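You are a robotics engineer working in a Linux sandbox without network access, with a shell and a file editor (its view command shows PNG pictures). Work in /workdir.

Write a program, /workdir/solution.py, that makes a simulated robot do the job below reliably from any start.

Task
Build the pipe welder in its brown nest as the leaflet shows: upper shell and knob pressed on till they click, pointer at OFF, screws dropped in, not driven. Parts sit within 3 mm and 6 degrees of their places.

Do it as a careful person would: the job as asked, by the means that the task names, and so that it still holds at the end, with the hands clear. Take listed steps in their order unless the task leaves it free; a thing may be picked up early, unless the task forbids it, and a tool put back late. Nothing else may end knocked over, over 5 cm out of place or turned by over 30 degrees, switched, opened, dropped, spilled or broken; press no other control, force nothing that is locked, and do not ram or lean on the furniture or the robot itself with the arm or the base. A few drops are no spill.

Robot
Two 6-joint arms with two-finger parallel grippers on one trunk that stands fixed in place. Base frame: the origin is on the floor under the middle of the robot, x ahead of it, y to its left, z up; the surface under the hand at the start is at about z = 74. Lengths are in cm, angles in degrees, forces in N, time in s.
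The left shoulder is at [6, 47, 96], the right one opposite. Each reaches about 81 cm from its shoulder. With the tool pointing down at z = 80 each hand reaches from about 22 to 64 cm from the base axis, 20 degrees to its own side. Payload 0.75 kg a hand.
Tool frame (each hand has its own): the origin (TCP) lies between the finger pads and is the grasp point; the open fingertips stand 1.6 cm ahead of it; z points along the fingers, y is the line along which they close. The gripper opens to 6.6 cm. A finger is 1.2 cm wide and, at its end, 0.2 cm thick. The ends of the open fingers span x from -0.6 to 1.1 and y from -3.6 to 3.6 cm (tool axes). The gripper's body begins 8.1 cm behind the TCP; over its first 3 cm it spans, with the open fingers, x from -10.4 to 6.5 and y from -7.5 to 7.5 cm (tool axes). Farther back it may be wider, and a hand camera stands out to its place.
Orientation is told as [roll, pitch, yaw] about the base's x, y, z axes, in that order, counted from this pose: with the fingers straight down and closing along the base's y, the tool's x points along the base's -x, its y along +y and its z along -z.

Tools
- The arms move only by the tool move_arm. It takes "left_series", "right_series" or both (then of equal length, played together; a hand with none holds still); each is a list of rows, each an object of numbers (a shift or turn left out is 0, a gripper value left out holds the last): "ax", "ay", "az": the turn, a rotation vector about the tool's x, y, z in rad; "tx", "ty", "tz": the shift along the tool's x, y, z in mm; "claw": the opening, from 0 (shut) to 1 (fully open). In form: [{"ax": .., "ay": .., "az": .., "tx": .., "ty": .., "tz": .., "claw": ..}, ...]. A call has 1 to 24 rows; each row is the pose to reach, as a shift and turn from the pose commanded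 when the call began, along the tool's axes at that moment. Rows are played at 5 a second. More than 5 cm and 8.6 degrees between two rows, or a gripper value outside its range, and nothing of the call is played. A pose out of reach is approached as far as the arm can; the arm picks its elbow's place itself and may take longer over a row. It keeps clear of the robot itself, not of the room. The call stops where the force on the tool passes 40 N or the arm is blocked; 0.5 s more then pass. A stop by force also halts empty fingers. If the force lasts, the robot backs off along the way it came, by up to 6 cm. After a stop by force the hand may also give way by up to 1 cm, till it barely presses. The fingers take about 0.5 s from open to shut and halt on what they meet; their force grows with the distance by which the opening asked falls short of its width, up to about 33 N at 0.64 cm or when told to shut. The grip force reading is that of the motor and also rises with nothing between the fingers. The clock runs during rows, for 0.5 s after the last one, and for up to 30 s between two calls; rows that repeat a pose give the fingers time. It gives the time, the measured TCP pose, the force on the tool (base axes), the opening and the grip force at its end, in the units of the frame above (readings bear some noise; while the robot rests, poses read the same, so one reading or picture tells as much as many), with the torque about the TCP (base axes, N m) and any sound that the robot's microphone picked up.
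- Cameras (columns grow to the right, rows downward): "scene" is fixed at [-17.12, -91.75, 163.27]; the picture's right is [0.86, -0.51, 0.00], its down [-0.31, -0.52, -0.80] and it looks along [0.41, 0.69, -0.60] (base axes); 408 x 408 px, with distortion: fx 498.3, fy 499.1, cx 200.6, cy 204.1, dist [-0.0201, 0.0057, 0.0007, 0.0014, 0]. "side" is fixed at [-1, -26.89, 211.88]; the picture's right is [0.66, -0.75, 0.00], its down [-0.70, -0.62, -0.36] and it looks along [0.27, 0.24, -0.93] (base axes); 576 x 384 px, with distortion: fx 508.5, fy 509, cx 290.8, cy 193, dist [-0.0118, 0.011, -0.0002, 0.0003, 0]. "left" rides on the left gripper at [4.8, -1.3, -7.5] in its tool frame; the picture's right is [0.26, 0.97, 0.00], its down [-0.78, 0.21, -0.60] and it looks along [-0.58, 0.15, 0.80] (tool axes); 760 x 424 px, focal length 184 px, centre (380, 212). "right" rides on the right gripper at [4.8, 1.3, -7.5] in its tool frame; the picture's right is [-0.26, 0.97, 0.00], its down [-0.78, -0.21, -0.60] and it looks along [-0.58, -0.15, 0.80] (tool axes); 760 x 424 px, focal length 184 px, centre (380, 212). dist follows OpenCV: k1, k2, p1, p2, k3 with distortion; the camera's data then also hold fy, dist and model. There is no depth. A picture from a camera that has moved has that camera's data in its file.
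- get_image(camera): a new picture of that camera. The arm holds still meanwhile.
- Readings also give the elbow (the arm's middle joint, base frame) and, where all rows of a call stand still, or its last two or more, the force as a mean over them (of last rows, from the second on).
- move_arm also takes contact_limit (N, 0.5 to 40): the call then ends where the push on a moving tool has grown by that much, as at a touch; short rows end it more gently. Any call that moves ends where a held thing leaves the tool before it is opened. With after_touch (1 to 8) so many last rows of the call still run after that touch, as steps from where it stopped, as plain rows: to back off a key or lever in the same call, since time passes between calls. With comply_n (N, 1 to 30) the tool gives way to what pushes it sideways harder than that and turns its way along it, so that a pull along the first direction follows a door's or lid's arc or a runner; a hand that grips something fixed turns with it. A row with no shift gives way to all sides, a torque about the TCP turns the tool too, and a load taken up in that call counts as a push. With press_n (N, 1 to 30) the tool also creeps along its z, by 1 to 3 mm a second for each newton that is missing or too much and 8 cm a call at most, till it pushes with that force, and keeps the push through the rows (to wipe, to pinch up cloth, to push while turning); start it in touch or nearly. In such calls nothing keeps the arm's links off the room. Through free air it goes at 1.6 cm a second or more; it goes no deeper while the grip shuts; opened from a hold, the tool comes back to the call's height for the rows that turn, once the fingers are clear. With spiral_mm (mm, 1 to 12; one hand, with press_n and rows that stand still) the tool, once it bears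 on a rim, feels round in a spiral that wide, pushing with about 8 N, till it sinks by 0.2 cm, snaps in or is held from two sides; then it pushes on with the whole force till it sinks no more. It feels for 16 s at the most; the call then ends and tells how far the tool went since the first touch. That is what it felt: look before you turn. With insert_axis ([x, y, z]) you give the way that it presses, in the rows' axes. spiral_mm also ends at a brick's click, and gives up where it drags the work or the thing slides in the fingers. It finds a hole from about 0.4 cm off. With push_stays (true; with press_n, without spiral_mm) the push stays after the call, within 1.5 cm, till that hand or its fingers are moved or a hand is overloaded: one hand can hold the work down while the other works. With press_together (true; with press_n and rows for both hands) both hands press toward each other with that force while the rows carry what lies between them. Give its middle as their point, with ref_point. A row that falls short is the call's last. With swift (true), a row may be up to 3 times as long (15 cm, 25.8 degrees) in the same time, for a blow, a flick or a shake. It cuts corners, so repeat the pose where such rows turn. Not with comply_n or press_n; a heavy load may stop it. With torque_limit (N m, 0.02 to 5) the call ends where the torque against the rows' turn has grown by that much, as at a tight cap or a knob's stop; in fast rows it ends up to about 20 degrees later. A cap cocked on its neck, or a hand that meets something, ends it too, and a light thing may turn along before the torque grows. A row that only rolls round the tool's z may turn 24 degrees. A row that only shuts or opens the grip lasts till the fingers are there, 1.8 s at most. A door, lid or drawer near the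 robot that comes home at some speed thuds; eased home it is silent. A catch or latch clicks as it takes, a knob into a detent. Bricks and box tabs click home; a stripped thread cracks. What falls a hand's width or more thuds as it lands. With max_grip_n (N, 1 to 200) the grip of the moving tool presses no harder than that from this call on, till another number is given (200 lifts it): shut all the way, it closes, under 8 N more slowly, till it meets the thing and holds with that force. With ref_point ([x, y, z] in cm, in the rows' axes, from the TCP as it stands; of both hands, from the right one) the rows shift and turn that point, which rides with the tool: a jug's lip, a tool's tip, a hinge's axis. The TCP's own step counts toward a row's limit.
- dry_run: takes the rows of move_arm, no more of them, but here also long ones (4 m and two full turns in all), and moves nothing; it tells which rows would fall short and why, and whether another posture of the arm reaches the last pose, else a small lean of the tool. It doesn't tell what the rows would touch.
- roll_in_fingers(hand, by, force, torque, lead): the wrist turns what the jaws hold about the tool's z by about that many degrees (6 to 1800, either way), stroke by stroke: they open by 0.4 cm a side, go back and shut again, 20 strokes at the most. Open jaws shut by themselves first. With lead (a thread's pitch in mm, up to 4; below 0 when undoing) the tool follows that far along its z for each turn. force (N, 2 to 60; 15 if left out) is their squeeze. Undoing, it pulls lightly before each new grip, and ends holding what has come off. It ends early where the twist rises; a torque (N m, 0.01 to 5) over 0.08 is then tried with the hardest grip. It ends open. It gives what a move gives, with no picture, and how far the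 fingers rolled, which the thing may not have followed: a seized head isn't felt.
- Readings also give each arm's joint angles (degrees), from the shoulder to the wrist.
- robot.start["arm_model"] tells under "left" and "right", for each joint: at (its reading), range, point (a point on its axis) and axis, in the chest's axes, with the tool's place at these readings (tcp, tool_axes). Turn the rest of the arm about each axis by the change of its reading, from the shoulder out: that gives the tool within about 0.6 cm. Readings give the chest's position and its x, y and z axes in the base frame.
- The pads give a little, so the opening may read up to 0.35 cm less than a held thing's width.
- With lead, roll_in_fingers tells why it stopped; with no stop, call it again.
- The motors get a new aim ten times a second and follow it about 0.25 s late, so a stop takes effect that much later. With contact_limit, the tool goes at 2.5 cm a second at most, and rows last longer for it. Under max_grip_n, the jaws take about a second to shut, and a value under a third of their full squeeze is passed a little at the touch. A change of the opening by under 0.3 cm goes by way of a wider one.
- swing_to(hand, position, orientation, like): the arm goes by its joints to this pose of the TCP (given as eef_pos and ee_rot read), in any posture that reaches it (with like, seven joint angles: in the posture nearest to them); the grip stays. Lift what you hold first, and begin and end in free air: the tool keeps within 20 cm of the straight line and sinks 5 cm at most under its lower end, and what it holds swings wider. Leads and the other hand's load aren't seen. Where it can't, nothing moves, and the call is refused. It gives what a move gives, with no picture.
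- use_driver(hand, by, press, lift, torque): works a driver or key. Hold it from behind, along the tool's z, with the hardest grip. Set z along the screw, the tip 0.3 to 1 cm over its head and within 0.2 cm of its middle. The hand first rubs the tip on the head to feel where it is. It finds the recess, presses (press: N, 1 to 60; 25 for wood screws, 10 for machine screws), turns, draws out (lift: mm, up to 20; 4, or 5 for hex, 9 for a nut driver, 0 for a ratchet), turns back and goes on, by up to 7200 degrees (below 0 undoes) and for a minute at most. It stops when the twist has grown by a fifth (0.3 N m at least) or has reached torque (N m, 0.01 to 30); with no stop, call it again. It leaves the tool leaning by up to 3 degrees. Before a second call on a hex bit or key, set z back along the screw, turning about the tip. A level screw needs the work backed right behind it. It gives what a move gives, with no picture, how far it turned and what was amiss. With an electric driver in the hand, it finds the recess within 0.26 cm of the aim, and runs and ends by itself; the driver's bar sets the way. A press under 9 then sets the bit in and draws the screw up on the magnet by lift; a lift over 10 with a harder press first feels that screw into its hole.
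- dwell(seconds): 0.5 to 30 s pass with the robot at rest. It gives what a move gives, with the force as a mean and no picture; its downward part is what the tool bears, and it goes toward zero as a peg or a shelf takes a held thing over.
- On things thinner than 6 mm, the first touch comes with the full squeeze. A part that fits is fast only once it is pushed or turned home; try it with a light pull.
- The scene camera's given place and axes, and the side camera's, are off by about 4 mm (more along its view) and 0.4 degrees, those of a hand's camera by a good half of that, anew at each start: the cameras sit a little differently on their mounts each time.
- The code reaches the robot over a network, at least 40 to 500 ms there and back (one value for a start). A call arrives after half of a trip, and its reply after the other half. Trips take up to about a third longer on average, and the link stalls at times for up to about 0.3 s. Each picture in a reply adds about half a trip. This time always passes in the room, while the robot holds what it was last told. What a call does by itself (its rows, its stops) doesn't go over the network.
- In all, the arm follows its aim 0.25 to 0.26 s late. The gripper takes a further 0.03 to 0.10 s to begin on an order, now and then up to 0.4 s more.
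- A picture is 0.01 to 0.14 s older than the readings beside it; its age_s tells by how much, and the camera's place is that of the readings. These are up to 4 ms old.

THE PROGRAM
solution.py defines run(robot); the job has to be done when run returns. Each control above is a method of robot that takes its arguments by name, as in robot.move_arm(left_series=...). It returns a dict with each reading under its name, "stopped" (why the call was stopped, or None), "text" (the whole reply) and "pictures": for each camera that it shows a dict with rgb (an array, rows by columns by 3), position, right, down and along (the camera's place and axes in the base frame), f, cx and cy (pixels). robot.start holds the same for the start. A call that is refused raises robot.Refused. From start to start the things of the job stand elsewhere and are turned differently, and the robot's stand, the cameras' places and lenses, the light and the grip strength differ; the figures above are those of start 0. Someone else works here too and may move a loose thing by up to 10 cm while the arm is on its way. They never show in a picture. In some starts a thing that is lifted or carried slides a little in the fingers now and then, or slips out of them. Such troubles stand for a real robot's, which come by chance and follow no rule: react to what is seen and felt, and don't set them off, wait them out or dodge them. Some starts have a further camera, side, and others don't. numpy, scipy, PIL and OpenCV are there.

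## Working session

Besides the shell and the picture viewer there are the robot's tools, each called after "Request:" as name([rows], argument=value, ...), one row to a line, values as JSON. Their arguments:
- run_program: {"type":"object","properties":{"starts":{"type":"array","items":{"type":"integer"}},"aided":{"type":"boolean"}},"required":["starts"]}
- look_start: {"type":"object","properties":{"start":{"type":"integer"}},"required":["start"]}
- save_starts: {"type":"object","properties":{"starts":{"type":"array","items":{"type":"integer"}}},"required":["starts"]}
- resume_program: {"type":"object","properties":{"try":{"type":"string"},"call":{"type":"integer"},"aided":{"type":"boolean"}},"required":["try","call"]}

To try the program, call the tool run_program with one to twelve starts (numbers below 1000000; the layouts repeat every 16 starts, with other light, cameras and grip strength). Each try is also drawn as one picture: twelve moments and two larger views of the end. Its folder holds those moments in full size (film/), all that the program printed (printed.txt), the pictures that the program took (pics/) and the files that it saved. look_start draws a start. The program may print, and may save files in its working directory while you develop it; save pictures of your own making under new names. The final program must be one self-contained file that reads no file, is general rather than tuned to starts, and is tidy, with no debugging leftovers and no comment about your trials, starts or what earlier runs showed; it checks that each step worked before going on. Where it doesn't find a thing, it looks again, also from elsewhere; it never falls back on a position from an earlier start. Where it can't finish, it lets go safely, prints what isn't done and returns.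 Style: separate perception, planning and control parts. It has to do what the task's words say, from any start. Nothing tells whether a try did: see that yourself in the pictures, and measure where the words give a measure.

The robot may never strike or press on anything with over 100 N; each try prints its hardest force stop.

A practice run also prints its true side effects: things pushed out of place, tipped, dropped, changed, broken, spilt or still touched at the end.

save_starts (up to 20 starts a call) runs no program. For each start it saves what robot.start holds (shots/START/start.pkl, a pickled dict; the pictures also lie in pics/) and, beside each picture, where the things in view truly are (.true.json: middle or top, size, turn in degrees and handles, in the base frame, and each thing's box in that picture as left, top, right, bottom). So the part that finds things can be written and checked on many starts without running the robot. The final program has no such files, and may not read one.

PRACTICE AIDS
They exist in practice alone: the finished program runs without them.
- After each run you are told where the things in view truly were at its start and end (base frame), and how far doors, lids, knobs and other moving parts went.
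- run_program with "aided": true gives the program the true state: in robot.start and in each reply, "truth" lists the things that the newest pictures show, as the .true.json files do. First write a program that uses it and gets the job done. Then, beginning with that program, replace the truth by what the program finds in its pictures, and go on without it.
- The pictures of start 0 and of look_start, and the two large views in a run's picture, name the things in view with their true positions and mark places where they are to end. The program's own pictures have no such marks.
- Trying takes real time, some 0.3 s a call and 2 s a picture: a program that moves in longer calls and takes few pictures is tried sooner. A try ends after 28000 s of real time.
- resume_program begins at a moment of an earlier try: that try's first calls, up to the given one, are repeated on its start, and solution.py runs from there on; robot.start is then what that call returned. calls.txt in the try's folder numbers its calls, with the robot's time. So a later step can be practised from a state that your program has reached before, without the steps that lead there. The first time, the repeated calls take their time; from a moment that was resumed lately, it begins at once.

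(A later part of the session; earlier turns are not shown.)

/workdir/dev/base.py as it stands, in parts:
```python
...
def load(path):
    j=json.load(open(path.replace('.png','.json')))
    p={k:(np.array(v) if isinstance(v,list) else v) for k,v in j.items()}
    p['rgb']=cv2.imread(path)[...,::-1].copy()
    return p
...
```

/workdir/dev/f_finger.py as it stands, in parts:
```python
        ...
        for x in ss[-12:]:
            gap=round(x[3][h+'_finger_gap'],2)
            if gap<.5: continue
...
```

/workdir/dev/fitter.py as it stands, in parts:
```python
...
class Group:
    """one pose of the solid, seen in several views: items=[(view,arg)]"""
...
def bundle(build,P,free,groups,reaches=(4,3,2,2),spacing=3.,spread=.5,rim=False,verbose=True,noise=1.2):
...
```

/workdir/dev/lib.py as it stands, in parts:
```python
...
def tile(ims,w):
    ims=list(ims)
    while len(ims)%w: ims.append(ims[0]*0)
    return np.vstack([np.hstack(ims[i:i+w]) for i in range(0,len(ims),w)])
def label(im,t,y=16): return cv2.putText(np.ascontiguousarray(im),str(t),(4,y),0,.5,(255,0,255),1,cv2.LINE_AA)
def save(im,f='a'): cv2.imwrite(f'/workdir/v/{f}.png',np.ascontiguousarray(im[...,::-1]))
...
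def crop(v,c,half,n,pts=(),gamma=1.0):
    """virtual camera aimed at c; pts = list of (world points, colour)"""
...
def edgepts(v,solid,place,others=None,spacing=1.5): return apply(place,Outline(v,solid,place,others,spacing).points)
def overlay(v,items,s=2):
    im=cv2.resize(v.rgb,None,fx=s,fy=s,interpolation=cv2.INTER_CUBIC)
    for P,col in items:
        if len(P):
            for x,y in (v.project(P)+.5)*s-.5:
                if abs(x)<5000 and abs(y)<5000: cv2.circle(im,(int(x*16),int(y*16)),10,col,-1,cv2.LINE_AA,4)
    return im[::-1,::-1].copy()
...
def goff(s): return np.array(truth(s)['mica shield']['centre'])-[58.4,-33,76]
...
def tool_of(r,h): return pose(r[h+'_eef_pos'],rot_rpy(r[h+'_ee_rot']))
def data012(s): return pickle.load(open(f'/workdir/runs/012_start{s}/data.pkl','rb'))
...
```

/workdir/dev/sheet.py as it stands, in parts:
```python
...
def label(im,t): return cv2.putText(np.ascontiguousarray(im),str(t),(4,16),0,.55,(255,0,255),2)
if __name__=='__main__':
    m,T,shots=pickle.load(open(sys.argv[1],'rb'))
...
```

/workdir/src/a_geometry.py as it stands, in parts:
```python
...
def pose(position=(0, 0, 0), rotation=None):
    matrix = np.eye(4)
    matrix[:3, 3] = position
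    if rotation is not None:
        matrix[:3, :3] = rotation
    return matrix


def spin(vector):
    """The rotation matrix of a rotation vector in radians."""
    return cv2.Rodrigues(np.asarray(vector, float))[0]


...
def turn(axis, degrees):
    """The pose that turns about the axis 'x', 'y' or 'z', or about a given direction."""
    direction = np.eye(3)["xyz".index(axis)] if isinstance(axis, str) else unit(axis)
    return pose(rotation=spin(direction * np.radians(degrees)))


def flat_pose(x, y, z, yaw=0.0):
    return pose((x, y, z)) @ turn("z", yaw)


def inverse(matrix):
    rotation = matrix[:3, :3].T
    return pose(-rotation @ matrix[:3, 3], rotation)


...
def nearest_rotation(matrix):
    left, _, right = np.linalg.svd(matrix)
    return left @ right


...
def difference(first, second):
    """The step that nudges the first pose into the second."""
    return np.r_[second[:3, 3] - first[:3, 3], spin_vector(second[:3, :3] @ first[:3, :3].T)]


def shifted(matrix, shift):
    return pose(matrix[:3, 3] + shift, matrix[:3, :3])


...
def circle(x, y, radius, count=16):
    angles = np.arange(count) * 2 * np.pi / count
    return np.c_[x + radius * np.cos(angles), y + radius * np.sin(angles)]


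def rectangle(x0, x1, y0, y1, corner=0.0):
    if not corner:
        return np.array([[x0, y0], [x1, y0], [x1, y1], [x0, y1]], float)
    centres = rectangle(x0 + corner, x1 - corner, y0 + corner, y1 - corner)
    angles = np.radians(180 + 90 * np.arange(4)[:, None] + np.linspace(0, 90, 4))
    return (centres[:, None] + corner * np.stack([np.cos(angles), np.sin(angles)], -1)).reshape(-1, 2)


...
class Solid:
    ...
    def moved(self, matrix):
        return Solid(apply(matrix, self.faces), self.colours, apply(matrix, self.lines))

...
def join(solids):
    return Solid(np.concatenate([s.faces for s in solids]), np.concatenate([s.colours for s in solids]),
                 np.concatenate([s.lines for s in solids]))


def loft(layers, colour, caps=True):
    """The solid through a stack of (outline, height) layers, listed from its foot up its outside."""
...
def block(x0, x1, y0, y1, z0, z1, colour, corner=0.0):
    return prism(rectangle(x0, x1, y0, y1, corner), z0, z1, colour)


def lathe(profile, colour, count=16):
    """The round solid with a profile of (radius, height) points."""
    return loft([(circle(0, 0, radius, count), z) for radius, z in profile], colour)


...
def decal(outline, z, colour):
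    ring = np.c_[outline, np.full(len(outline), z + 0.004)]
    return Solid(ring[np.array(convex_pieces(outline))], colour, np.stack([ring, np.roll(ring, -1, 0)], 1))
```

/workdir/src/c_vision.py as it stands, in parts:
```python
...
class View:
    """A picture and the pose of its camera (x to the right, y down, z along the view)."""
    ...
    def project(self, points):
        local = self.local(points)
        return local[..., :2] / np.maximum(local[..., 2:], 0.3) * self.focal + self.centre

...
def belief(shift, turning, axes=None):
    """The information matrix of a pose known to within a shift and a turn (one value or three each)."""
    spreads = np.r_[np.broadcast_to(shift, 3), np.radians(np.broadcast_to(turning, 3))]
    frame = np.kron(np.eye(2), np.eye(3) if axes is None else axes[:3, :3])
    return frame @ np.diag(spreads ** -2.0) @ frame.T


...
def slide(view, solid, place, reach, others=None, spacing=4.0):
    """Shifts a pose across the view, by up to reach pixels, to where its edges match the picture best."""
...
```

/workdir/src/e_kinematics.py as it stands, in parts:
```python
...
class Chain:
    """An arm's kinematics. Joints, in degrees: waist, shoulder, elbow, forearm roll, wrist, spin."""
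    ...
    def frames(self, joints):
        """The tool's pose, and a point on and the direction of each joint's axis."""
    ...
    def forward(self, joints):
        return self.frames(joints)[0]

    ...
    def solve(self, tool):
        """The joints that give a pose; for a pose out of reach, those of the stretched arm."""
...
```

```bash
cd /workdir; cat > src/b_shapes.py <<'E'
# ======================================================================================
# Shapes: the fingers, the work station and the parts
# ======================================================================================

BLACK, WHITE, GREY = (35, 35, 37), (235, 235, 232), (185, 186, 184)
BROWN, BENCH, STEEL = (165, 102, 72), (135, 168, 142), (200, 200, 200)
YELLOW, RED, GREEN = (235, 195, 35), (195, 35, 45), (35, 150, 70)
ORANGE, BLUE, BRASS = (220, 110, 30), (45, 90, 170), (190, 155, 65)

TIP_Z = 1.6
TIP_X = 0.35
FINGER_SIDE = np.array([
    (-0.13, 1.585, 0.2), (-2.66, -5.35, 2.3), (-2.6, -7.05, 2.73), (1.87, -7.05, 2.73), (1.92, -5.92, 2.69),
    (2.384, -5.675, 2.69), (2.663, -5.291, 2.69), (2.73, -4.82, 2.69), (2.567, -4.374, 2.69), (2.15, -3.93, 2.6),
    (1.86, -3.53, 2.48), (0.84, 1.605, 0.2)])


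def fingers(gap):
    """Both fingers in the tool's frame. They taper, so that their tips stand closest together."""
    side, outer = FINGER_SIDE[:, :2], gap / 2 + FINGER_SIDE[:, 2]
    inner = gap / 2 + 0.102 * (TIP_Z - side[:, 1])
    pair = loft([(side, -outer), (side, -inner)], BLACK) + loft([(side, inner), (side, outer)], BLACK)
    return pair.moved(turn("x", 90))
E
cat >> dev/lib.py <<'E'
def mask_fingers(v,cam,gap,grow=3):
    t=View({'rgb':v.rgb,'f':v.focal[0],'cx':380,'cy':212,'right':[1,0,0],'down':[0,1,0],'along':[0,0,1],'position':[0,0,0]},cam)
    m=np.zeros(v.rgb.shape[:2],np.uint8)
    for q in t.project(fingers(gap).faces): cv2.fillConvexPoly(m,np.rint(q*8).astype(np.int32),1,8,3)
    m[362:]=1; v.hidden=cv2.dilate(m,np.ones((2*grow+1,2*grow+1),np.uint8))
def handeye(shots,h):
    """shots = [(pic,reading)] -> nominal, corrected camera-in-tool"""
    from fitter import Group,bundle
    cam=[inverse(tool_of(r,h))@View(p).camera for p,r in shots]
    c=pose(np.median([k[:3,3] for k in cam],0),nearest_rotation(sum(k[:3,:3] for k in cam))); items=[]
    for p,r in shots:
        gap=round(r[h+'_finger_gap'],2)
        if gap<.5: continue
        v=View(p,shifted(c,-c[:3,3])); v.hidden[335:]=1; items.append((v,gap))
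    g=Group(pose(),belief([.2,.2,.45],.15,c),items)
    bundle(lambda P,a:fingers(a).at(*-c[:3,3]),{},[],[g],(25,18,12,8,4,2),6.,rim=True,verbose=False)
    return c,inverse(g.place@pose(-c[:3,3]))@shifted(c,-c[:3,3])
def station_pose(s): return flat_pose(*(goff(s)+[44.5,2,74]),-90)
E
cat > dev/f_station.py <<'E'
from fitter import *
P=dict(nx0=-17.5,nx1=17.5,ny0=-7.5,ny1=7.5,h=.6,sc=.8,sr=.4,pr=.4,pt=.2,ph1=.7,ph2=1.2,wx0=-4.5,wx1=-.8,wy0=.7,wy1=4.8,wh=.65,gx0=-12.7,gx1=-10.7,gy0=1.7,gy1=4.1,gh=1.8,
 rx0=-10.5,rx1=10.5,ry0=11.5,ry1=15,bx0=-8.2,bx1=8.2,by0=12.6,by1=13.8,bh=1.9,tx0=21,tx1=40,ty0=.4,ty1=17.3,sx0=-40,sx1=-21,sy0=.3,sy1=7.3)
for i,(x,y) in enumerate([(3.4,6.0),(9.9,5.0),(11.2,0.6),(6.0,-3.2),(0.7,-3.2),(3.5,-6.0)]): P['px%d'%i]=x; P['py%d'%i]=y
def plate(P,k,col):
    x0,x1,y0,y1=(P[k+a] for a in('x0','x1','y0','y1')); c=P['sc']
    return join([block(x0,x1,y0,y1,0,P['h'],col)]+[decal(circle(x,y,P['sr'],10),P['h'],STEEL if col==BROWN else (130,130,130)) for x in(x0+c,x1-c) for y in(y0+c,y1-c)])
def build(P,arg=None):
    b=lambda k,col:block(P[k+'x0'],P[k+'x1'],P[k+'y0'],P[k+'y1'],P['h'],P[k+'h'],col)
    return join([plate(P,'n',BROWN),plate(P,'r',BROWN),plate(P,'t',(215,215,212)),plate(P,'s',BROWN),b('w',WHITE),b('g',WHITE),b('b',BROWN)]+
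      [lathe([(P['pr'],P['h']),(P['pr'],P['h']+P['ph1']),(P['pt'],P['h']+P['ph2'])],GREY,10).at(P['px%d'%i],P['py%d'%i]) for i in range(6)])
bench=decal(rectangle(-60,43,-30,50),-.01,BENCH)
if __name__=='__main__':
  G=[];S=build(P)
  for s in (0,1,4,6,8,10,12,13):
    m,sh=data012(s)
    for h in ('right','left'):
        ss=[x for x in sh if x[1]==h]; c0,c=handeye([(x[2],x[3]) for x in ss[-12:]],h)
        for x in ss:
            T=View(x[2]).camera@inverse(c0); v=View(x[2],T@c); mask_fingers(v,c,x[3][h+'_finger_gap']); best=None
            for a in (-5,0,5):
                st=station_pose(s); D=T@turn('z',a)@inverse(T); st=D@st
                st,sc=slide(v,S,st,24,bench,6.)
                K=np.eye(6); t=st[:3,3]-v.eye; K[:3,3:]=np.array([[0,-t[2],t[1]],[t[2],0,-t[0]],[-t[1],t[0],0]]); pr=K.T@belief(.7,3)@K
                f=Fit(v,S,st,pr,bench,(14,8,5,3),6.)
                if best is None or f.support>best.support: best=f
            g=Group(best.place,pr*.1,[(v,None)],bench); g.info=(s,h,T,c,x[3],x[4],x[5]); g.support=best.support; G.append(g)
        print(s,h,np.round([g.support for g in G[-len(ss):]],2))
  pickle.dump(G,open('/tmp/stationG.pkl','wb'))
  save(tile([label(overlay(g.items[0][0],[(edgepts(g.items[0][0],S,g.place,bench,3),(255,0,0))],1),round(g.support,2)) for g in G[68:68+34:3]],3))
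E
cd dev; time python f_station.py
```

```text
0 right [0.55 0.57 0.56 0.93 0.68 0.44 0.53 0.58 0.62 0.43 0.56 0.54 0.52 0.49 0.59 0.41 0.49 0.55]
0 left [0.73 0.51 0.49 0.45 0.49 0.59 0.51 0.42 0.54 0.47 0.47 0.52 0.44 0.58 0.4  0.5 ]
1 right [0.53 0.38 0.57 0.91 0.73 0.26 0.43 0.52 0.43 0.36 0.37 0.64 0.46 0.55 0.51 0.46 0.55 0.42]
1 left [0.66 0.53 0.46 0.47 0.42 0.56 0.4  0.36 0.59 0.41 0.4  0.45 0.44 0.55 0.49 0.39]
4 right [0.71 0.51 0.56 0.92 0.64 0.49 0.54 0.6  0.47 0.49 0.6  0.59 0.46 0.55 0.49 0.58 0.56 0.43]
4 left [0.7  0.55 0.5  0.51 0.54 0.59 0.5  0.55 0.49 0.49 0.61 0.47 0.45 0.45 0.46 0.54]
6 right [0.54 0.59 0.55 0.91 0.54 0.25 0.19 0.56 0.72 0.64 0.21 0.22 0.46 0.76 0.42 0.15 0.36 0.3 ]
6 left [0.88 0.52 0.42 0.45 0.51 0.6  0.62 0.51 0.78 0.6  0.55 0.55 0.37 0.47 0.5  0.49]
8 right [0.64 0.54 0.58 0.9  0.45 0.44 0.45 0.47 0.45 0.47 0.46 0.46 0.44 0.49 0.59 0.56 0.52 0.56]
8 left [0.58 0.48 0.41 0.45 0.43 0.53 0.47 0.48 0.44 0.32 0.42 0.5  0.43 0.4  0.54 0.41]
10 right [0.57 0.59 0.58 0.94 0.61 0.43 0.52 0.58 0.57 0.48 0.49 0.48 0.57 0.55 0.74 0.53 0.49 0.43]
10 left [0.75 0.54 0.56 0.52 0.51 0.59 0.5  0.5  0.66 0.58 0.44 0.73 0.45 0.64 0.45 0.61]
12 right [0.49 0.57 0.54 0.92 0.67 0.37 0.46 0.49 0.37 0.42 0.52 0.49 0.42 0.38 0.45 0.55 0.48 0.38]
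12 left [0.73 0.46 0.47 0.45 0.45 0.56 0.41 0.45 0.47 0.56 0.56 0.48 0.39 0.52 0.48 0.54]
13 right [0.54 0.55 0.26 0.72 0.58 0.38 0.5  0.51 0.76 0.53 0.46 0.45 0.46 0.78 0.42 0.42 0.49 0.27]
13 left [0.65 0.45 0.52 0.35 0.4  0.55 0.54 0.48 0.41 0.59 0.46 0.55 0.39 0.47 0.48 0.55]
real	0m30.811s
user	0m27.733s
sys	0m2.944s
```

View /workdir/v/a.png

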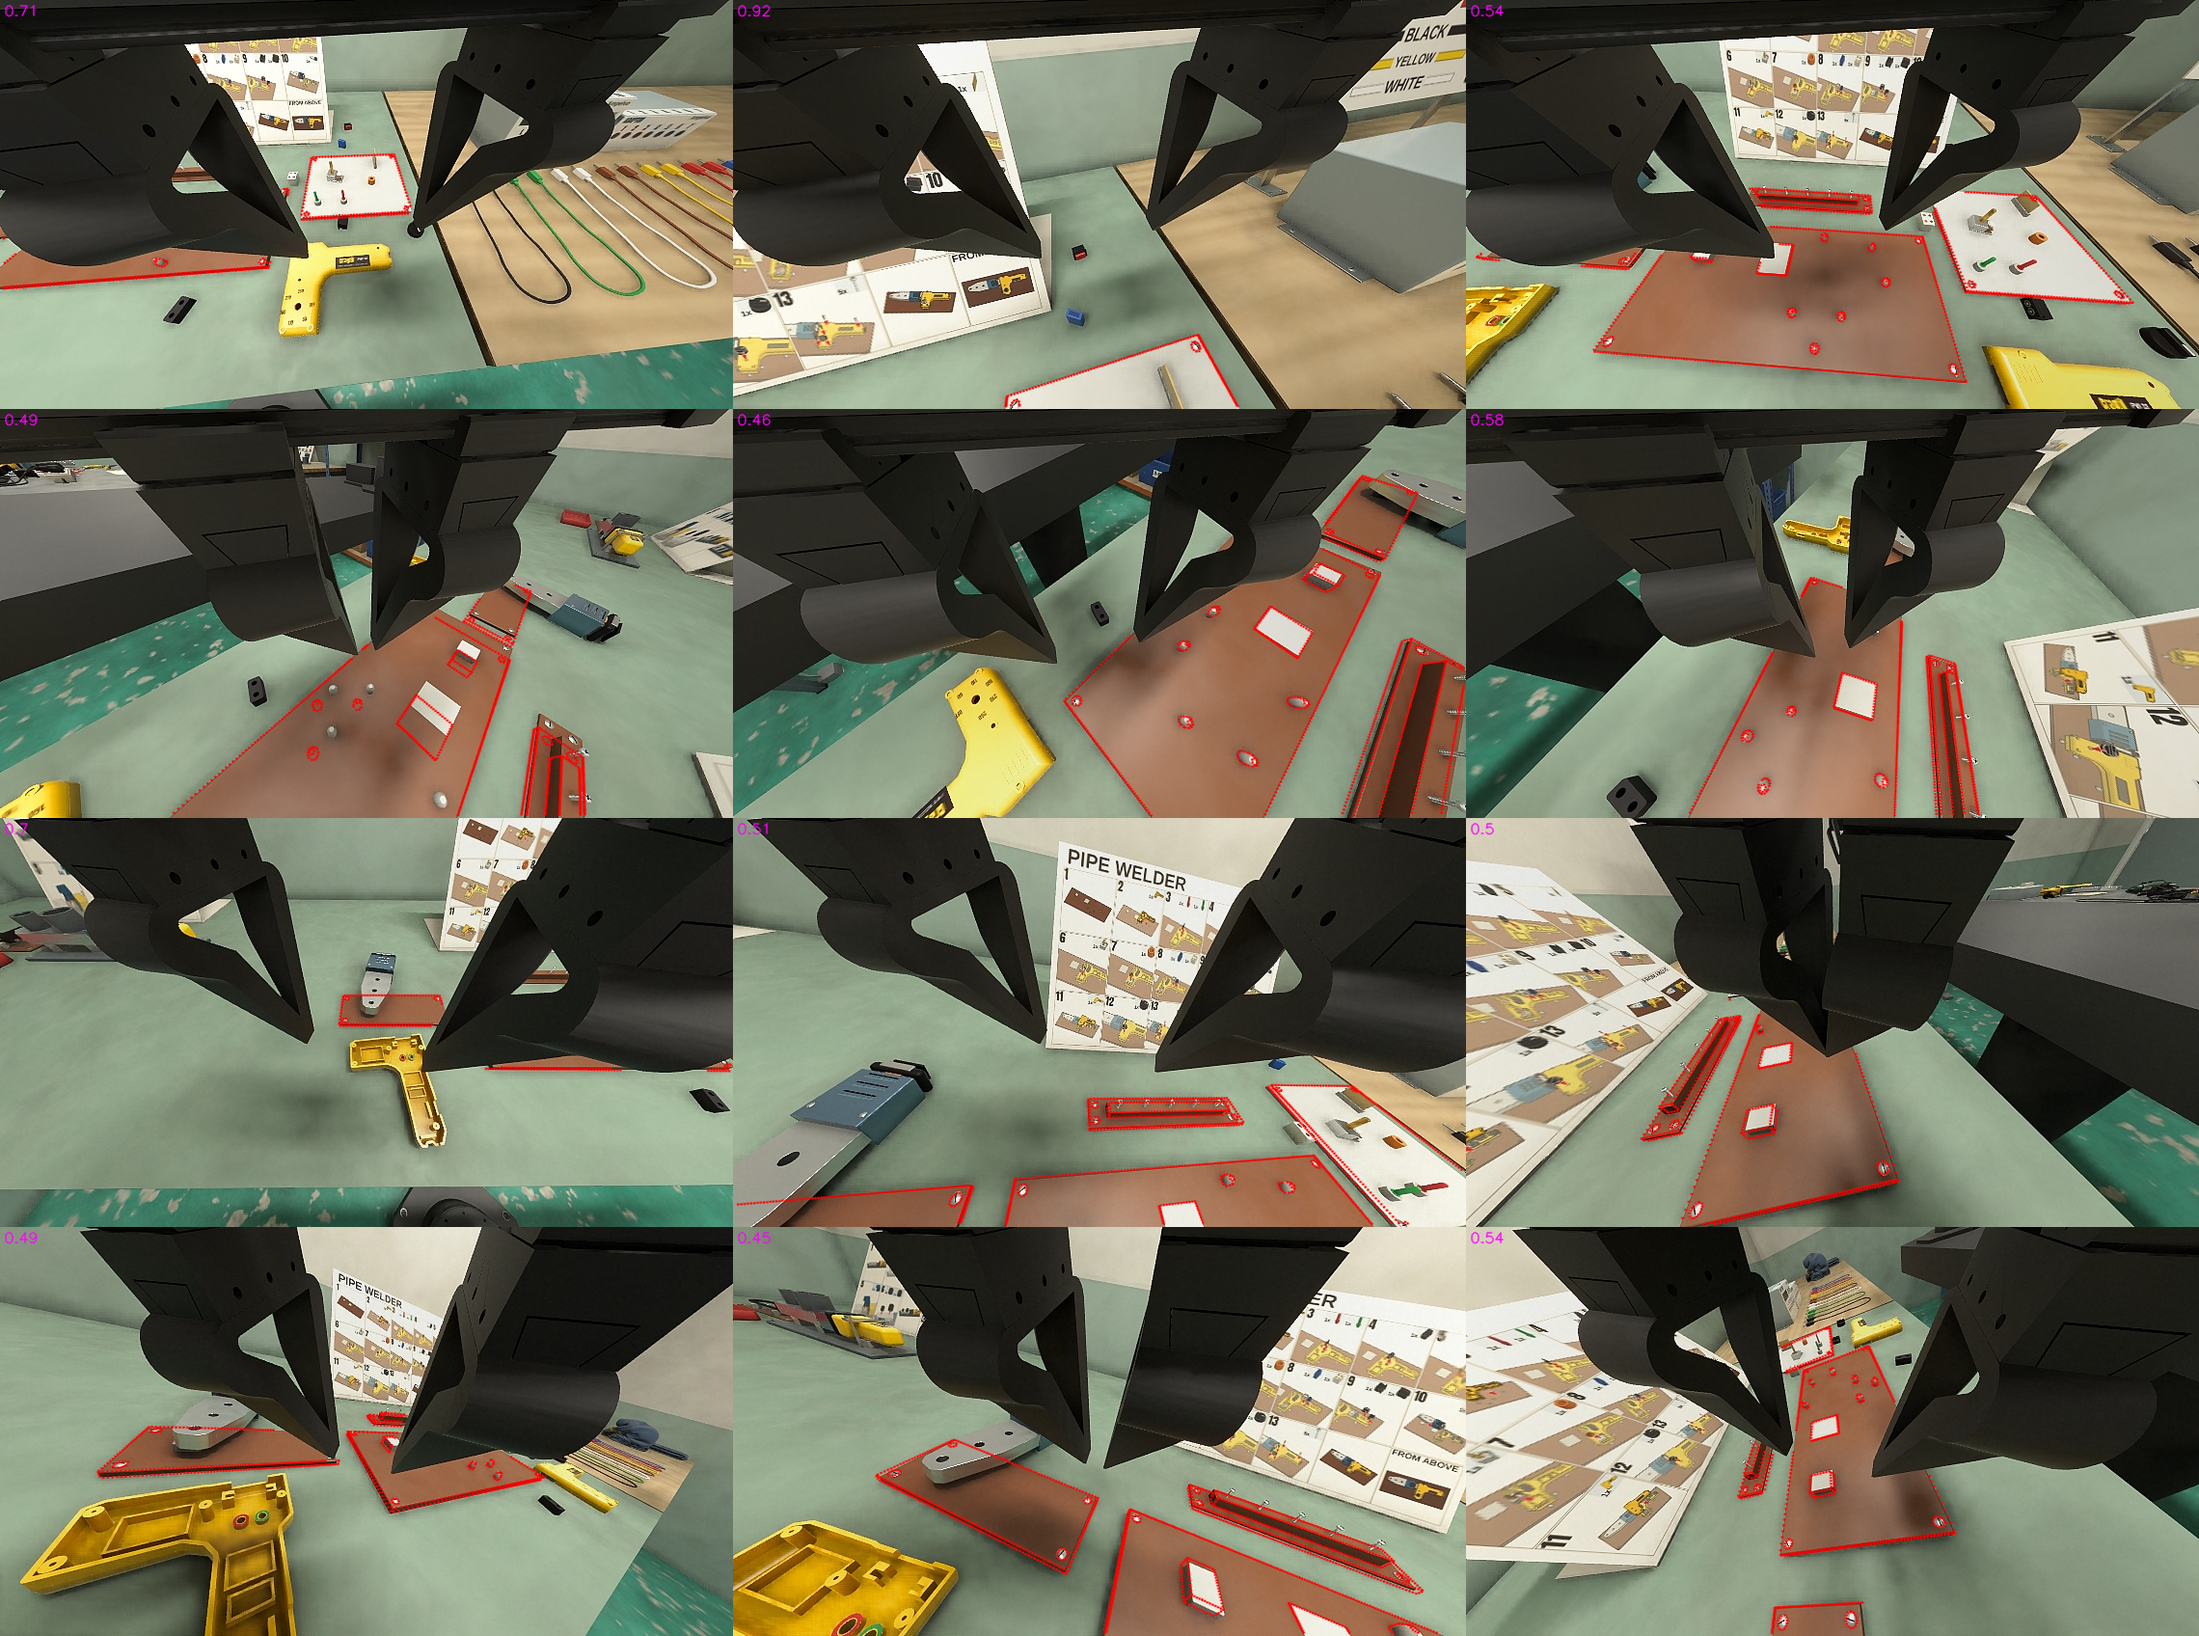

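```bash
cd /workdir/dev; cat > f_station2.py <<'E'
from f_station import *
G=pickle.load(open('/tmp/stationG.pkl','rb'))
for g in G: g.items[0][0]._smooth=None
good=[g for g in G if g.support>.47][::2]
free=[k for k in P if k not in('nx0','nx1','ny0','h')]
P=bundle(build,P,free,good,(6,4,3,2),4.)
good=[g for g in good if g.support>.5]
P=bundle(build,P,free+['h'],good,(3,2,2),3.)
pickle.dump(P,open('station.pkl','wb'))
bundle(build,P,[],G,(8,5,3,2),4.)
out=[]
for g in G:
    s,h,T,c,r,q0,q1=g.info
    Tt=station_pose(s)@inverse(g.place)@T   # true tool
    d=difference(T,Tt); out.append((s,h,T,Tt,g.support,g.count,g.cov,g.place,r,q0,q1,c))
    if s in(4,6): print(s,h[0],'%.2f'%g.support,g.count,T[:3,3].round(0),(d[:3]).round(2),np.degrees(d[3:]).round(1),'tool',(d[:3]@T[:3,:3]).round(2),(np.degrees(d[3:])@T[:3,:3]).round(1))
pickle.dump(out,open('truepose.pkl','wb'))
E
time python f_station2.py
```

```text
reach 6 n 41744 support 0.747 rms 0.561
reach 4 n 41384 support 0.682 rms 0.455
reach 3 n 41216 support 0.629 rms 0.379
reach 2 n 41277 support 0.596 rms 0.316
ny1=7.580 sc=0.748 sr=0.394 pr=0.377 pt=0.234 ph1=0.939(0.03) ph2=1.196(0.01) wx0=-4.471 wx1=-0.964 wy0=0.783 wy1=4.833 wh=0.799 gx0=-12.501 gx1=-10.514 gy0=1.600 gy1=3.988(0.02) gh=1.792(0.01) rx0=-10.503(0.01) rx1=10.494(0.01) ry0=11.701 ry1=15.101(0.01) bx0=-8.315(0.02) bx1=8.294(0.01) by0=12.679 by1=14.103(0.01) bh=1.786 tx0=21.060 tx1=39.860(0.02) ty0=0.544 ty1=17.427(0.02) sx0=-39.743(0.03) sx1=-21.043 sy0=0.477 sy1=7.373(0.01) px0=3.466(0.02) py0=5.979(0.01) px1=9.799(0.01) py1=4.965(0.01) px2=11.008(0.01) py2=0.491(0.01) px3=5.977(0.02) py3=-3.225 px4=0.767(0.02) py4=-3.226 px5=3.510(0.02) py5=-5.953
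reach 3 n 48895 support 0.655 rms 0.358
reach 2 n 48984 support 0.618 rms 0.300
reach 2 n 48971 support 0.620 rms 0.298
ny1=7.586 sc=0.756 sr=0.395 pr=0.371 pt=0.232 ph1=0.974(0.03) ph2=1.237(0.01) wx0=-4.462 wx1=-0.960 wy0=0.774 wy1=4.825 wh=0.686 gx0=-12.492 gx1=-10.507 gy0=1.587 gy1=3.977(0.01) gh=1.672(0.02) rx0=-10.511 rx1=10.494 ry0=11.629 ry1=15.115 bx0=-8.295(0.01) bx1=8.285 by0=12.682 by1=14.111 bh=1.662 tx0=21.010 tx1=39.843(0.02) ty0=0.539 ty1=17.452(0.02) sx0=-39.670(0.03) sx1=-20.988 sy0=0.450 sy1=7.374 px0=3.461(0.02) py0=5.965(0.01) px1=9.778(0.01) py1=4.958(0.01) px2=10.995(0.01) py2=0.488 px3=5.961(0.02) py3=-3.228 px4=0.762(0.01) py4=-3.235 px5=3.505(0.02) py5=-5.946 h=0.458
reach 8 n 144988 support 0.736 rms 0.720
reach 5 n 145245 support 0.669 rms 0.560
reach 3 n 145483 support 0.573 rms 0.406
reach 2 n 145209 support 0.538 rms 0.337
4 r 0.49 286 [ 32. -34.  91.] [ 0.09  0.61 -0.52] [-0.5 -4.8 -4.2] tool [-0.25  0.57  0.51] [ 1.5 -4.5  4.2]
4 r 0.58 443 [ 44. -34.  91.] [ 0.14  0.35 -0.4 ] [-1.  -4.7 -4.1] tool [-0.21  0.32  0.39] [ 1.7 -4.5  4.1]
4 r 0.66 569 [ 56. -34.  91.] [ 0.2   0.5  -0.13] [-1.8 -4.2 -4.6] tool [-0.27  0.47  0.12] [ 2.2 -3.9  4.7]
4 r 0.95 135 [ 64. -35.  91.] [0.24 0.55 0.09] [-0.4 -3.4 -4.6] tool [-0.31  0.53 -0.01] [ 1.8 -3.4  4.3]
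4 r 0.73 123 [ 62. -16.  90.] [-0.65 -0.2  -0.02] [ 4.9 -5.1 -2.7] tool [ 0.62 -0.01 -0.27] [-2.1 -6.6  3.2]
4 r 0.56 892 [ 53. -12.  89.] [-0.05  0.94 -0.1 ] [ 0.7 -3.9 -4.6] tool [-0.23  0.9   0.18] [ 1.2 -4.2  4.3]
4 r 0.62 741 [44. -8. 90.] [-0.25  0.94 -0.32] [ 0.7 -5.  -4.8] tool [-0.15  0.97  0.3 ] [ 1.2 -4.8  4.9]
4 r 0.54 458 [32. -8. 90.] [-0.54  0.99 -0.61] [ 1.6 -5.1 -4.3] tool [-0.01  1.14  0.59] [ 0.9 -5.2  4.4]
4 r 0.49 863 [ 48. -25.  86.] [ 0.08  0.54 -0.24] [-0.7 -3.  -4.3] tool [-0.24  0.41  0.36] [ 2.4 -3.2  3.5]
4 r 0.47 675 [41. -7. 87.] [-0.24  2.78 -0.46] [ 0.  -3.7 -5. ] tool [-1.4  -2.28  0.93] [2.6 3.6 4.3]
4 r 0.75 524 [ 43. -11.  86.] [-0.36  1.08 -0.1 ] [ 2.4 -4.2 -3.6] tool [-0.91 -0.69  0.09] [3.8 2.8 3.7]
4 r 0.74 447 [ 42. -10.  85.] [-0.28  0.81 -0.5 ] [ 0.3 -5.  -4.6] tool [-0.83 -0.07  0.53] [5.  1.1 4.5]
4 r 0.48 720 [ 37. -16.  84.] [-0.24  0.85 -0.67] [ 1.6 -5.9 -3.4] tool [-0.61 -0.77  0.52] [3.6 4.1 4.4]
4 r 0.70 643 [ 50. -19.  86.] [ 0.01  0.63 -0.62] [-2.3 -4.1 -4.9] tool [-0.53  0.34  0.62] [ 3.6 -2.6  5.2]
4 r 0.52 812 [ 48. -22.  84.] [ 0.11  0.44 -0.4 ] [-1.5 -3.2 -4.6] tool [-0.23  0.32  0.46] [ 2.  -3.6  4.1]
4 r 0.77 576 [43. -2. 87.] [-0.53  0.99 -0.24] [ 2.2 -5.  -4.5] tool [-1.13 -0.11  0.18] [5.1 1.3 4.8]
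4 r 0.67 487 [ 47. -12.  83.] [-0.3   1.17 -0.01] [ 2.4 -4.9 -3.4] tool [-1.16  0.33 -0.12] [ 4.6 -1.8  4.1]
4 r 0.50 784 [43. -9. 82.] [-0.44  1.18 -0.12] [ 2.6 -4.  -3.5] tool [-0.5   1.15  0.16] [ 1.8 -4.5  3.5]
4 l 0.67 171 [32. 33. 91.] [ 0.01 -0.73 -0.65] [-1.  -3.4  0. ] tool [-0.21 -0.71  0.64] [ 0.1 -3.5 -0. ]
4 l 0.58 438 [46. 33. 91.] [-0.45 -0.51 -0.57] [-0.8 -4.6  0. ] tool [ 0.34 -0.59  0.57] [ 0.  -4.7 -0.1]
4 l 0.61 598 [58. 27. 91.] [-0.09 -0.29 -0.36] [-1.4 -3.1 -0.1] tool [ 0.05 -0.3   0.36] [ 0.8 -3.3  0.1]
4 l 0.60 773 [55. 10. 91.] [-0.14 -0.7   0.09] [-0.9 -2.3  0.3] tool [-0.1  -0.71  0.  ] [ 0.  -2.5 -0.1]
4 l 0.70 647 [46. 13. 90.] [-0.3  -0.53 -0.37] [-1.7 -3.  -0. ] tool [ 0.08 -0.61  0.36] [ 0.5 -3.5 -0. ]
4 l 0.69 403 [32. 11. 90.] [-0.49 -0.65 -0.8 ] [-2.1 -3.2 -0.4] tool [ 0.11 -0.82  0.79] [ 0.3 -3.8  0.3]
4 l 0.62 495 [40. 11. 86.] [-0.31 -0.42 -0.33] [-1.6 -3.6  0.4] tool [-0.41 -0.16  0.43] [-3.9 -0.1  0.6]
4 l 0.51 445 [35.  3. 85.] [-0.26 -0.9  -0.53] [-1.8 -1.9 -0.1] tool [-0.72 -0.7   0.38] [-0.7 -2.6 -0.2]
4 l 0.66 575 [43. 10. 86.] [-0.19 -0.5  -0.21] [-1.6 -3.2  0.3] tool [-0.46  0.14  0.32] [-3.5  0.8  0.5]
4 l 0.57 429 [35. 21. 84.] [ 0.29  0.04 -0.25] [-0.8 -3.2  0.3] tool [-0.09  0.25  0.28] [-1.1 -3.1  0.7]
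4 l 0.64 487 [49. 23. 86.] [-0.44 -0.42 -0.03] [-0.9 -4.4  0.2] tool [ 0.59 -0.14 -0.01] [ 3.  -3.3  0.5]
4 l 0.61 1097 [50. 13. 85.] [-0.4  -0.61 -0.02] [-1.7 -3.3 -0.4] tool [ 0.33 -0.65 -0.05] [ 1.4 -3.5  0.1]
4 l 0.55 922 [47. 19. 85.] [-0.53 -0.6  -0.12] [-2.2 -3.1 -1.1] tool [ 0.6  -0.54 -0.08] [ 2.7 -2.8  0.2]
4 l 0.70 481 [35. 11. 83.] [-0.33 -0.82 -0.23] [-2.5 -1.5 -1. ] tool [-0.39 -0.81  0.16] [ 0.5 -3.1  0.3]
4 l 0.59 656 [41. -5. 83.] [-0.63 -0.88 -0.19] [-2.1 -2.7 -0.5] tool [-1.04  0.31  0.19] [-3.4  0.9  0.4]
4 l 0.60 529 [43. 12. 85.] [-0.46 -0.83 -0.19] [-2.1 -3.  -0.5] tool [-0.94 -0.23  0.12] [-3.5 -1.2  0.1]
6 r 0.57 217 [ 27. -34.  92.] [ 0.26 -0.01 -1.08] [-1.8 -2.8  8.8] tool [-0.25 -0.08  1.08] [ 2.5 -2.2 -8.8]
6 r 0.65 313 [ 39. -34.  91.] [ 0.35  0.12 -0.28] [-2.4 -1.3  8.9] tool [-0.37  0.05  0.28] [ 2.8 -0.9 -8.9]
6 r 0.60 492 [ 51. -34.  91.] [ 0.26  0.42 -0.15] [-3.1 -1.1  8.3] tool [-0.32  0.38  0.14] [ 3.4 -0.7 -8.3]
6 r 0.90 126 [ 62. -34.  91.] [ 0.24 -0.68 -0.2 ] [-0.5 -1.5  7.7] tool [-0.14 -0.7   0.2 ] [ 0.  -1.4 -7.8]
6 r 0.62 175 [ 59. -14.  90.] [ 0.47  0.34 -0.27] [-3.3 -1.9  7.9] tool [-0.45  0.17  0.42] [ 1.4 -0.3 -8.6]
6 r 0.22 778 [ 50. -11.  89.] [-0.74 -0.67 -1.05] [-0.7  0.2  5.1] tool [ 0.99 -0.39  0.98] [ 0.3  0.5 -5.1]
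6 r 0.17 702 [39. -8. 90.] [-2.34 -0.55  0.1 ] [ 1.4 -0.8  6.5] tool [ 2.35  0.5  -0.02] [-0.6 -1.4 -6.5]
6 r 0.47 622 [27. -8. 90.] [ 0.24  0.05 -0.56] [-1.  -2.7  8.7] tool [-0.25 -0.08  0.56] [ 2.5 -1.9 -8.6]
6 r 0.66 305 [ 39. -20.  85.] [ 0.01 -0.02 -0.61] [-1.2 -3.6  9. ] tool [ 0.11 -0.1   0.59] [ 2.4  1.3 -9.4]
6 r 0.76 382 [ 41. -20.  86.] [ 0.33  0.15 -0.24] [-2.  -0.7  8.7] tool [-0.   -0.39  0.21] [ 1.2  3.1 -8.3]
6 r 0.21 538 [ 44. -17.  86.] [-2.44 -0.33 -1.23] [-0.4  0.5  7.3] tool [1.95 1.41 1.33] [ 1.  -0.4 -7.3]
6 r 0.25 605 [ 42. -14.  83.] [ 0.51  0.92 -0.36] [-5.6  7.6  5. ] tool [-0.65  0.63  0.65] [-0.5  9.  -5.7]
6 r 0.52 485 [ 39. -21.  84.] [-0.07  0.37 -0.72] [-3.4 -4.8  8.9] tool [0.06 0.36 0.72] [  2.   -1.6 -10.4]
6 r 0.81 260 [ 46. -22.  87.] [ 0.15  0.2  -0.15] [-2.8 -1.8  8.8] tool [-0.1  -0.23  0.15] [ 0.7  3.1 -8.9]
6 r 0.49 819 [ 43. -17.  83.] [-0.1   0.24 -0.4 ] [-3.1 -4.1  8.8] tool [-0.2  -0.05  0.43] [-1.1  2.3 -9.9]
6 r 0.13 467 [ 36. -14.  86.] [ 0.96 -0.18 -0.07] [1.1 8.1 5.1] tool [-0.13 -0.96  0.13] [-8.9  1.6 -3.2]
6 r 0.34 576 [ 32. -17.  87.] [ 0.57 -0.17 -0.51] [-0.9 -1.2  8.6] tool [ 0.07 -0.6   0.51] [-2.3  0.6 -8.4]
6 r 0.65 613 [ 44. -11.  85.] [ 0.21  0.25 -0.21] [-3.  -2.6  8.6] tool [-0.29 -0.02  0.25] [ 2.7 -0.2 -9.1]
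6 l 0.86 96 [27. 33. 92.] [ 0.44  0.33 -0.76] [-0.1  1.5  2.6] tool [-0.32  0.45  0.76] [ 0.6  1.4 -2.6]
6 l 0.49 405 [41. 33. 91.] [-0.31  0.   -0.53] [-0.2  0.2  2.9] tool [ 0.3  -0.06  0.54] [ 0.3  0.2 -2.9]
6 l 0.40 661 [54. 27. 91.] [-0.44 -0.55  0.01] [ 1.8 -0.3  2.8] tool [ 0.32 -0.63 -0.01] [-1.8  0.1 -2.8]
6 l 0.42 803 [51.  9. 91.] [ 0.06  0.64 -0.34] [-0.   1.4  2.5] tool [0.22 0.64 0.27] [ 0.1  1.1 -2.7]
6 l 0.63 571 [41. 13. 90.] [ 0.18  0.64 -0.3 ] [0.5 1.3 2.6] tool [0.07 0.66 0.31] [ 0.1  1.4 -2.6]
6 l 0.66 377 [27. 11. 91.] [ 0.05  0.82 -0.74] [1.1 0.1 2.5] tool [0.35 0.72 0.76] [-0.8  0.7 -2.5]
6 l 0.67 620 [34. 16. 86.] [ 0.54  0.94 -0.99] [ 0.3 -0.2  3.6] tool [ 0.68 -0.98  0.86] [ 1.   1.8 -2.9]
6 l 0.55 819 [42. 17. 87.] [ 0.2   0.55 -0.41] [0.2 1.7 2.8] tool [0.19 0.58 0.37] [ 0.4  1.5 -3. ]
6 l 0.81 247 [32. 22. 87.] [ 0.25  0.65 -0.53] [0.8 0.3 3.3] tool [ 0.58 -0.06  0.65] [ 1.3  0.7 -3.1]
6 l 0.64 441 [30. 15. 87.] [ 0.34  0.95 -0.6 ] [0.8 0.  2.9] tool [0.75 0.44 0.79] [ 0.3  1.1 -2.8]
6 l 0.56 695 [32.  1. 84.] [ 0.46  0.73 -0.55] [0.8 1.6 2.3] tool [-0.18  0.96  0.32] [-0.8  1.1 -2.7]
6 l 0.55 329 [37. -6. 85.] [ 0.44  0.65 -0.6 ] [0.7 1.9 1.9] tool [-0.91  0.27  0.28] [-1.3 -0.2 -2.5]
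6 l 0.47 540 [31.  9. 83.] [ 0.65  0.84 -1.06] [0.7 0.6 2.7] tool [-0.97  0.81  0.8 ] [-1.  -1.2 -2.4]
6 l 0.61 721 [41.  5. 84.] [ 0.43  0.82 -0.56] [0.6 0.5 3.2] tool [-0.53  0.79  0.51] [-1.6 -0.7 -2.8]
6 l 0.56 718 [39. 15. 84.] [ 0.26  0.63 -0.48] [-0.1  1.7  2.3] tool [-0.33  0.7   0.31] [-0.5  0.9 -2.7]
6 l 0.48 572 [29.  3. 84.] [ 0.33  0.61 -0.26] [1.7 0.6 2.6] tool [-0.65  0.22  0.27] [-1.5 -0.  -2.8]
real	0m12.994s
user	0m11.721s
sys	0m1.232s
```

```bash
cd /workdir/dev; cat > f_kin.py <<'E'
from lib import *
from scipy.optimize import least_squares
out=pickle.load(open('truepose.pkl','rb')); m,_=data012(4)
C={h:Chain(m[h],[0,0,96]) for h in('left','right')}
def torques(c,q):
    T,p,a=c.frames(q); el=p[2]; wr=p[3]
    ms=[(0.8,(p[1]+el)/2+0*el,1),(0.6,(el+wr)/2,2),(.9,wr+T[:3,2]*8+T[:3,0]*.6,5)]
    return np.array([sum(mm*a[j]@np.cross(x-p[j],[0,0,-.0981]) for mm,x,k in ms if k>=j) for j in range(6)])
D={}
for o in out:
    s,h,T,Tt,sup,cnt,cov,pl,r,q0,q1,cam=o
    if sup<.55 or cnt<350: continue
    q=C[h].solve(T); D.setdefault((s,h),[]).append((q,Tt,torques(C[h],q),np.sign(q1-q0)))
def model(c,q,tau,sg,x,kind):
    dq=x[:6].copy(); 
    if 'f' in kind: dq[1]+=x[6]*tau[1]; dq[2]+=x[7]*tau[2]; dq[4]+=x[8]*tau[4]; dq[3]+=x[9]*tau[3]
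    if 'b' in kind: dq+=x[16:22]*sg
    if 'g' in kind: dq+=x[25:31]*(q-[0,20,80,0,80,0])/90
    T=c.forward(q+dq)
    if 't' in kind: T=T@pose(x[10:13],spin(np.radians(x[13:16])))
    if 'p' in kind: T=T@pose(x[10:13])
    if 's' in kind: T=shifted(T,x[22:25])
    return T
W=np.r_[[1/.05]*3,[57.3/.2]*3]
if __name__=='__main__':
 for kind in sys.argv[1:]:
  R=[]
  for k,d in D.items():
    if len(d)<7: continue
    f=lambda x:np.r_[np.concatenate([difference(model(C[k[1]],q,tau,sg,x,kind),Tt)*W for q,Tt,tau,sg in d]),x/5]
    x=least_squares(f,np.zeros(31),loss='soft_l1').x; e=f(x)[:-31].reshape(-1,6)/W*[1,1,1,57.3,57.3,57.3]; R.append(e)
    if kind==sys.argv[-1]: print(k,len(d),x[np.abs(x)>1e-6].round(2))
  R=np.concatenate(R); print(kind,'mad',1.48*np.median(abs(R),0))
E
time python f_kin.py o f fp ft fs fb fg fpb fsb fps
```

```text
o mad [0.156 0.159 0.157 0.303 0.687 0.266]
f mad [0.1   0.167 0.128 0.343 0.424 0.333]
fp mad [0.094 0.09  0.118 0.339 0.501 0.204]
ft mad [0.088 0.093 0.112 0.308 0.463 0.152]
fs mad [0.079 0.066 0.093 0.209 0.494 0.153]
fb mad [0.086 0.081 0.093 0.313 0.448 0.316]
fg mad [0.087 0.084 0.092 0.232 0.402 0.3  ]
fpb mad [0.063 0.074 0.081 0.296 0.503 0.158]
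fsb mad [0.065 0.055 0.063 0.204 0.462 0.117]
(0, 'right') 11 [-0.38 -1.76  0.63  2.2   0.36  1.89  0.04 -0.01 -0.73  0.21  0.05  0.03 -0.37  0.62 -0.33 -1.74]
(0, 'left') 9 [ 0.72 -1.47 -1.62 -1.32  1.45  4.49 -0.02  0.72  1.23  0.81  0.    0.15  0.18  0.42 -0.36 -1.2 ]
(4, 'right') 9 [ 1.34 -2.27 -0.   -3.03 -2.53  6.63  0.13  0.02 -1.09 -0.77 -0.06  0.11 -0.18 -0.73 -0.08 -1.69]
(4, 'left') 14 [ 0.03 -3.4   1.89  0.77 -2.81 -0.15  0.16 -0.1   0.06 -0.7  -0.04  0.01  0.05 -0.84 -0.42 -1.56]
(6, 'left') 7 [ 0.44 -0.82 -0.7  -0.17  2.36 -2.17 -0.09  0.3  -0.62 -0.6   0.02 -0.04 -0.44  0.55 -0.01 -1.98]
(8, 'right') 9 [ 1.26 -3.95  4.36 -1.3   2.93  1.45  0.31 -1.2  -2.12 -3.37  0.09 -0.05 -0.83  1.43 -0.42 -2.11]
(10, 'right') 7 [ 1.09 -0.57 -0.93 -2.56  0.16 -2.13 -0.06  0.32 -0.48 -1.76  0.03  0.14 -0.19  0.3   0.14 -1.53]
(12, 'left') 9 [ 0.39 -0.79 -2.25  0.8  -0.48  0.3  -0.04  0.52  0.25  0.24 -0.03 -0.04  0.02 -0.93 -0.37 -1.67]
(13, 'left') 9 [ 0.24 -3.42  2.63 -0.61 -1.17 -3.94  0.11 -0.27  2.18 -0.67 -0.04  0.02 -0.35  0.19 -0.25 -1.98]
fps mad [0.063 0.06  0.08  0.207 0.457 0.131]
real	0m33.262s
user	0m33.163s
sys	0m0.047s
```

```bash
cd /workdir/dev; cat > t1.py <<'E'
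from f_station import *
P=pickle.load(open('station.pkl','rb')); S=build(P)
out=pickle.load(open('truepose.pkl','rb')); m,sh=data012(4); oo=[o for o in out if o[0]==4]
ims=[]
for i,c in ((11,(17,-7,.5)),(12,(17,-7,.5)),(12,(10,5,1)),(13,(10,12,1)),(16,(8,13,1)),(16,(-2.5,2.8,.6)),(29,(-11.5,2.8,1)),(29,(-17,7,.6)),(14,(23,4,1)),(14,(27,3,1)),(13,(35,14,1.5)),(5,(0,13.3,2))):
    o=oo[i]; v=View(sh[i][2],inverse(station_pose(4))@o[3]@o[11])
    ims+= [crop(v,c,2.6,370,[(edgepts(v,S,pose(),bench,3),(255,0,0))])]
save(tile(ims,6))
E
python t1.py
```

```text
(no output)
```

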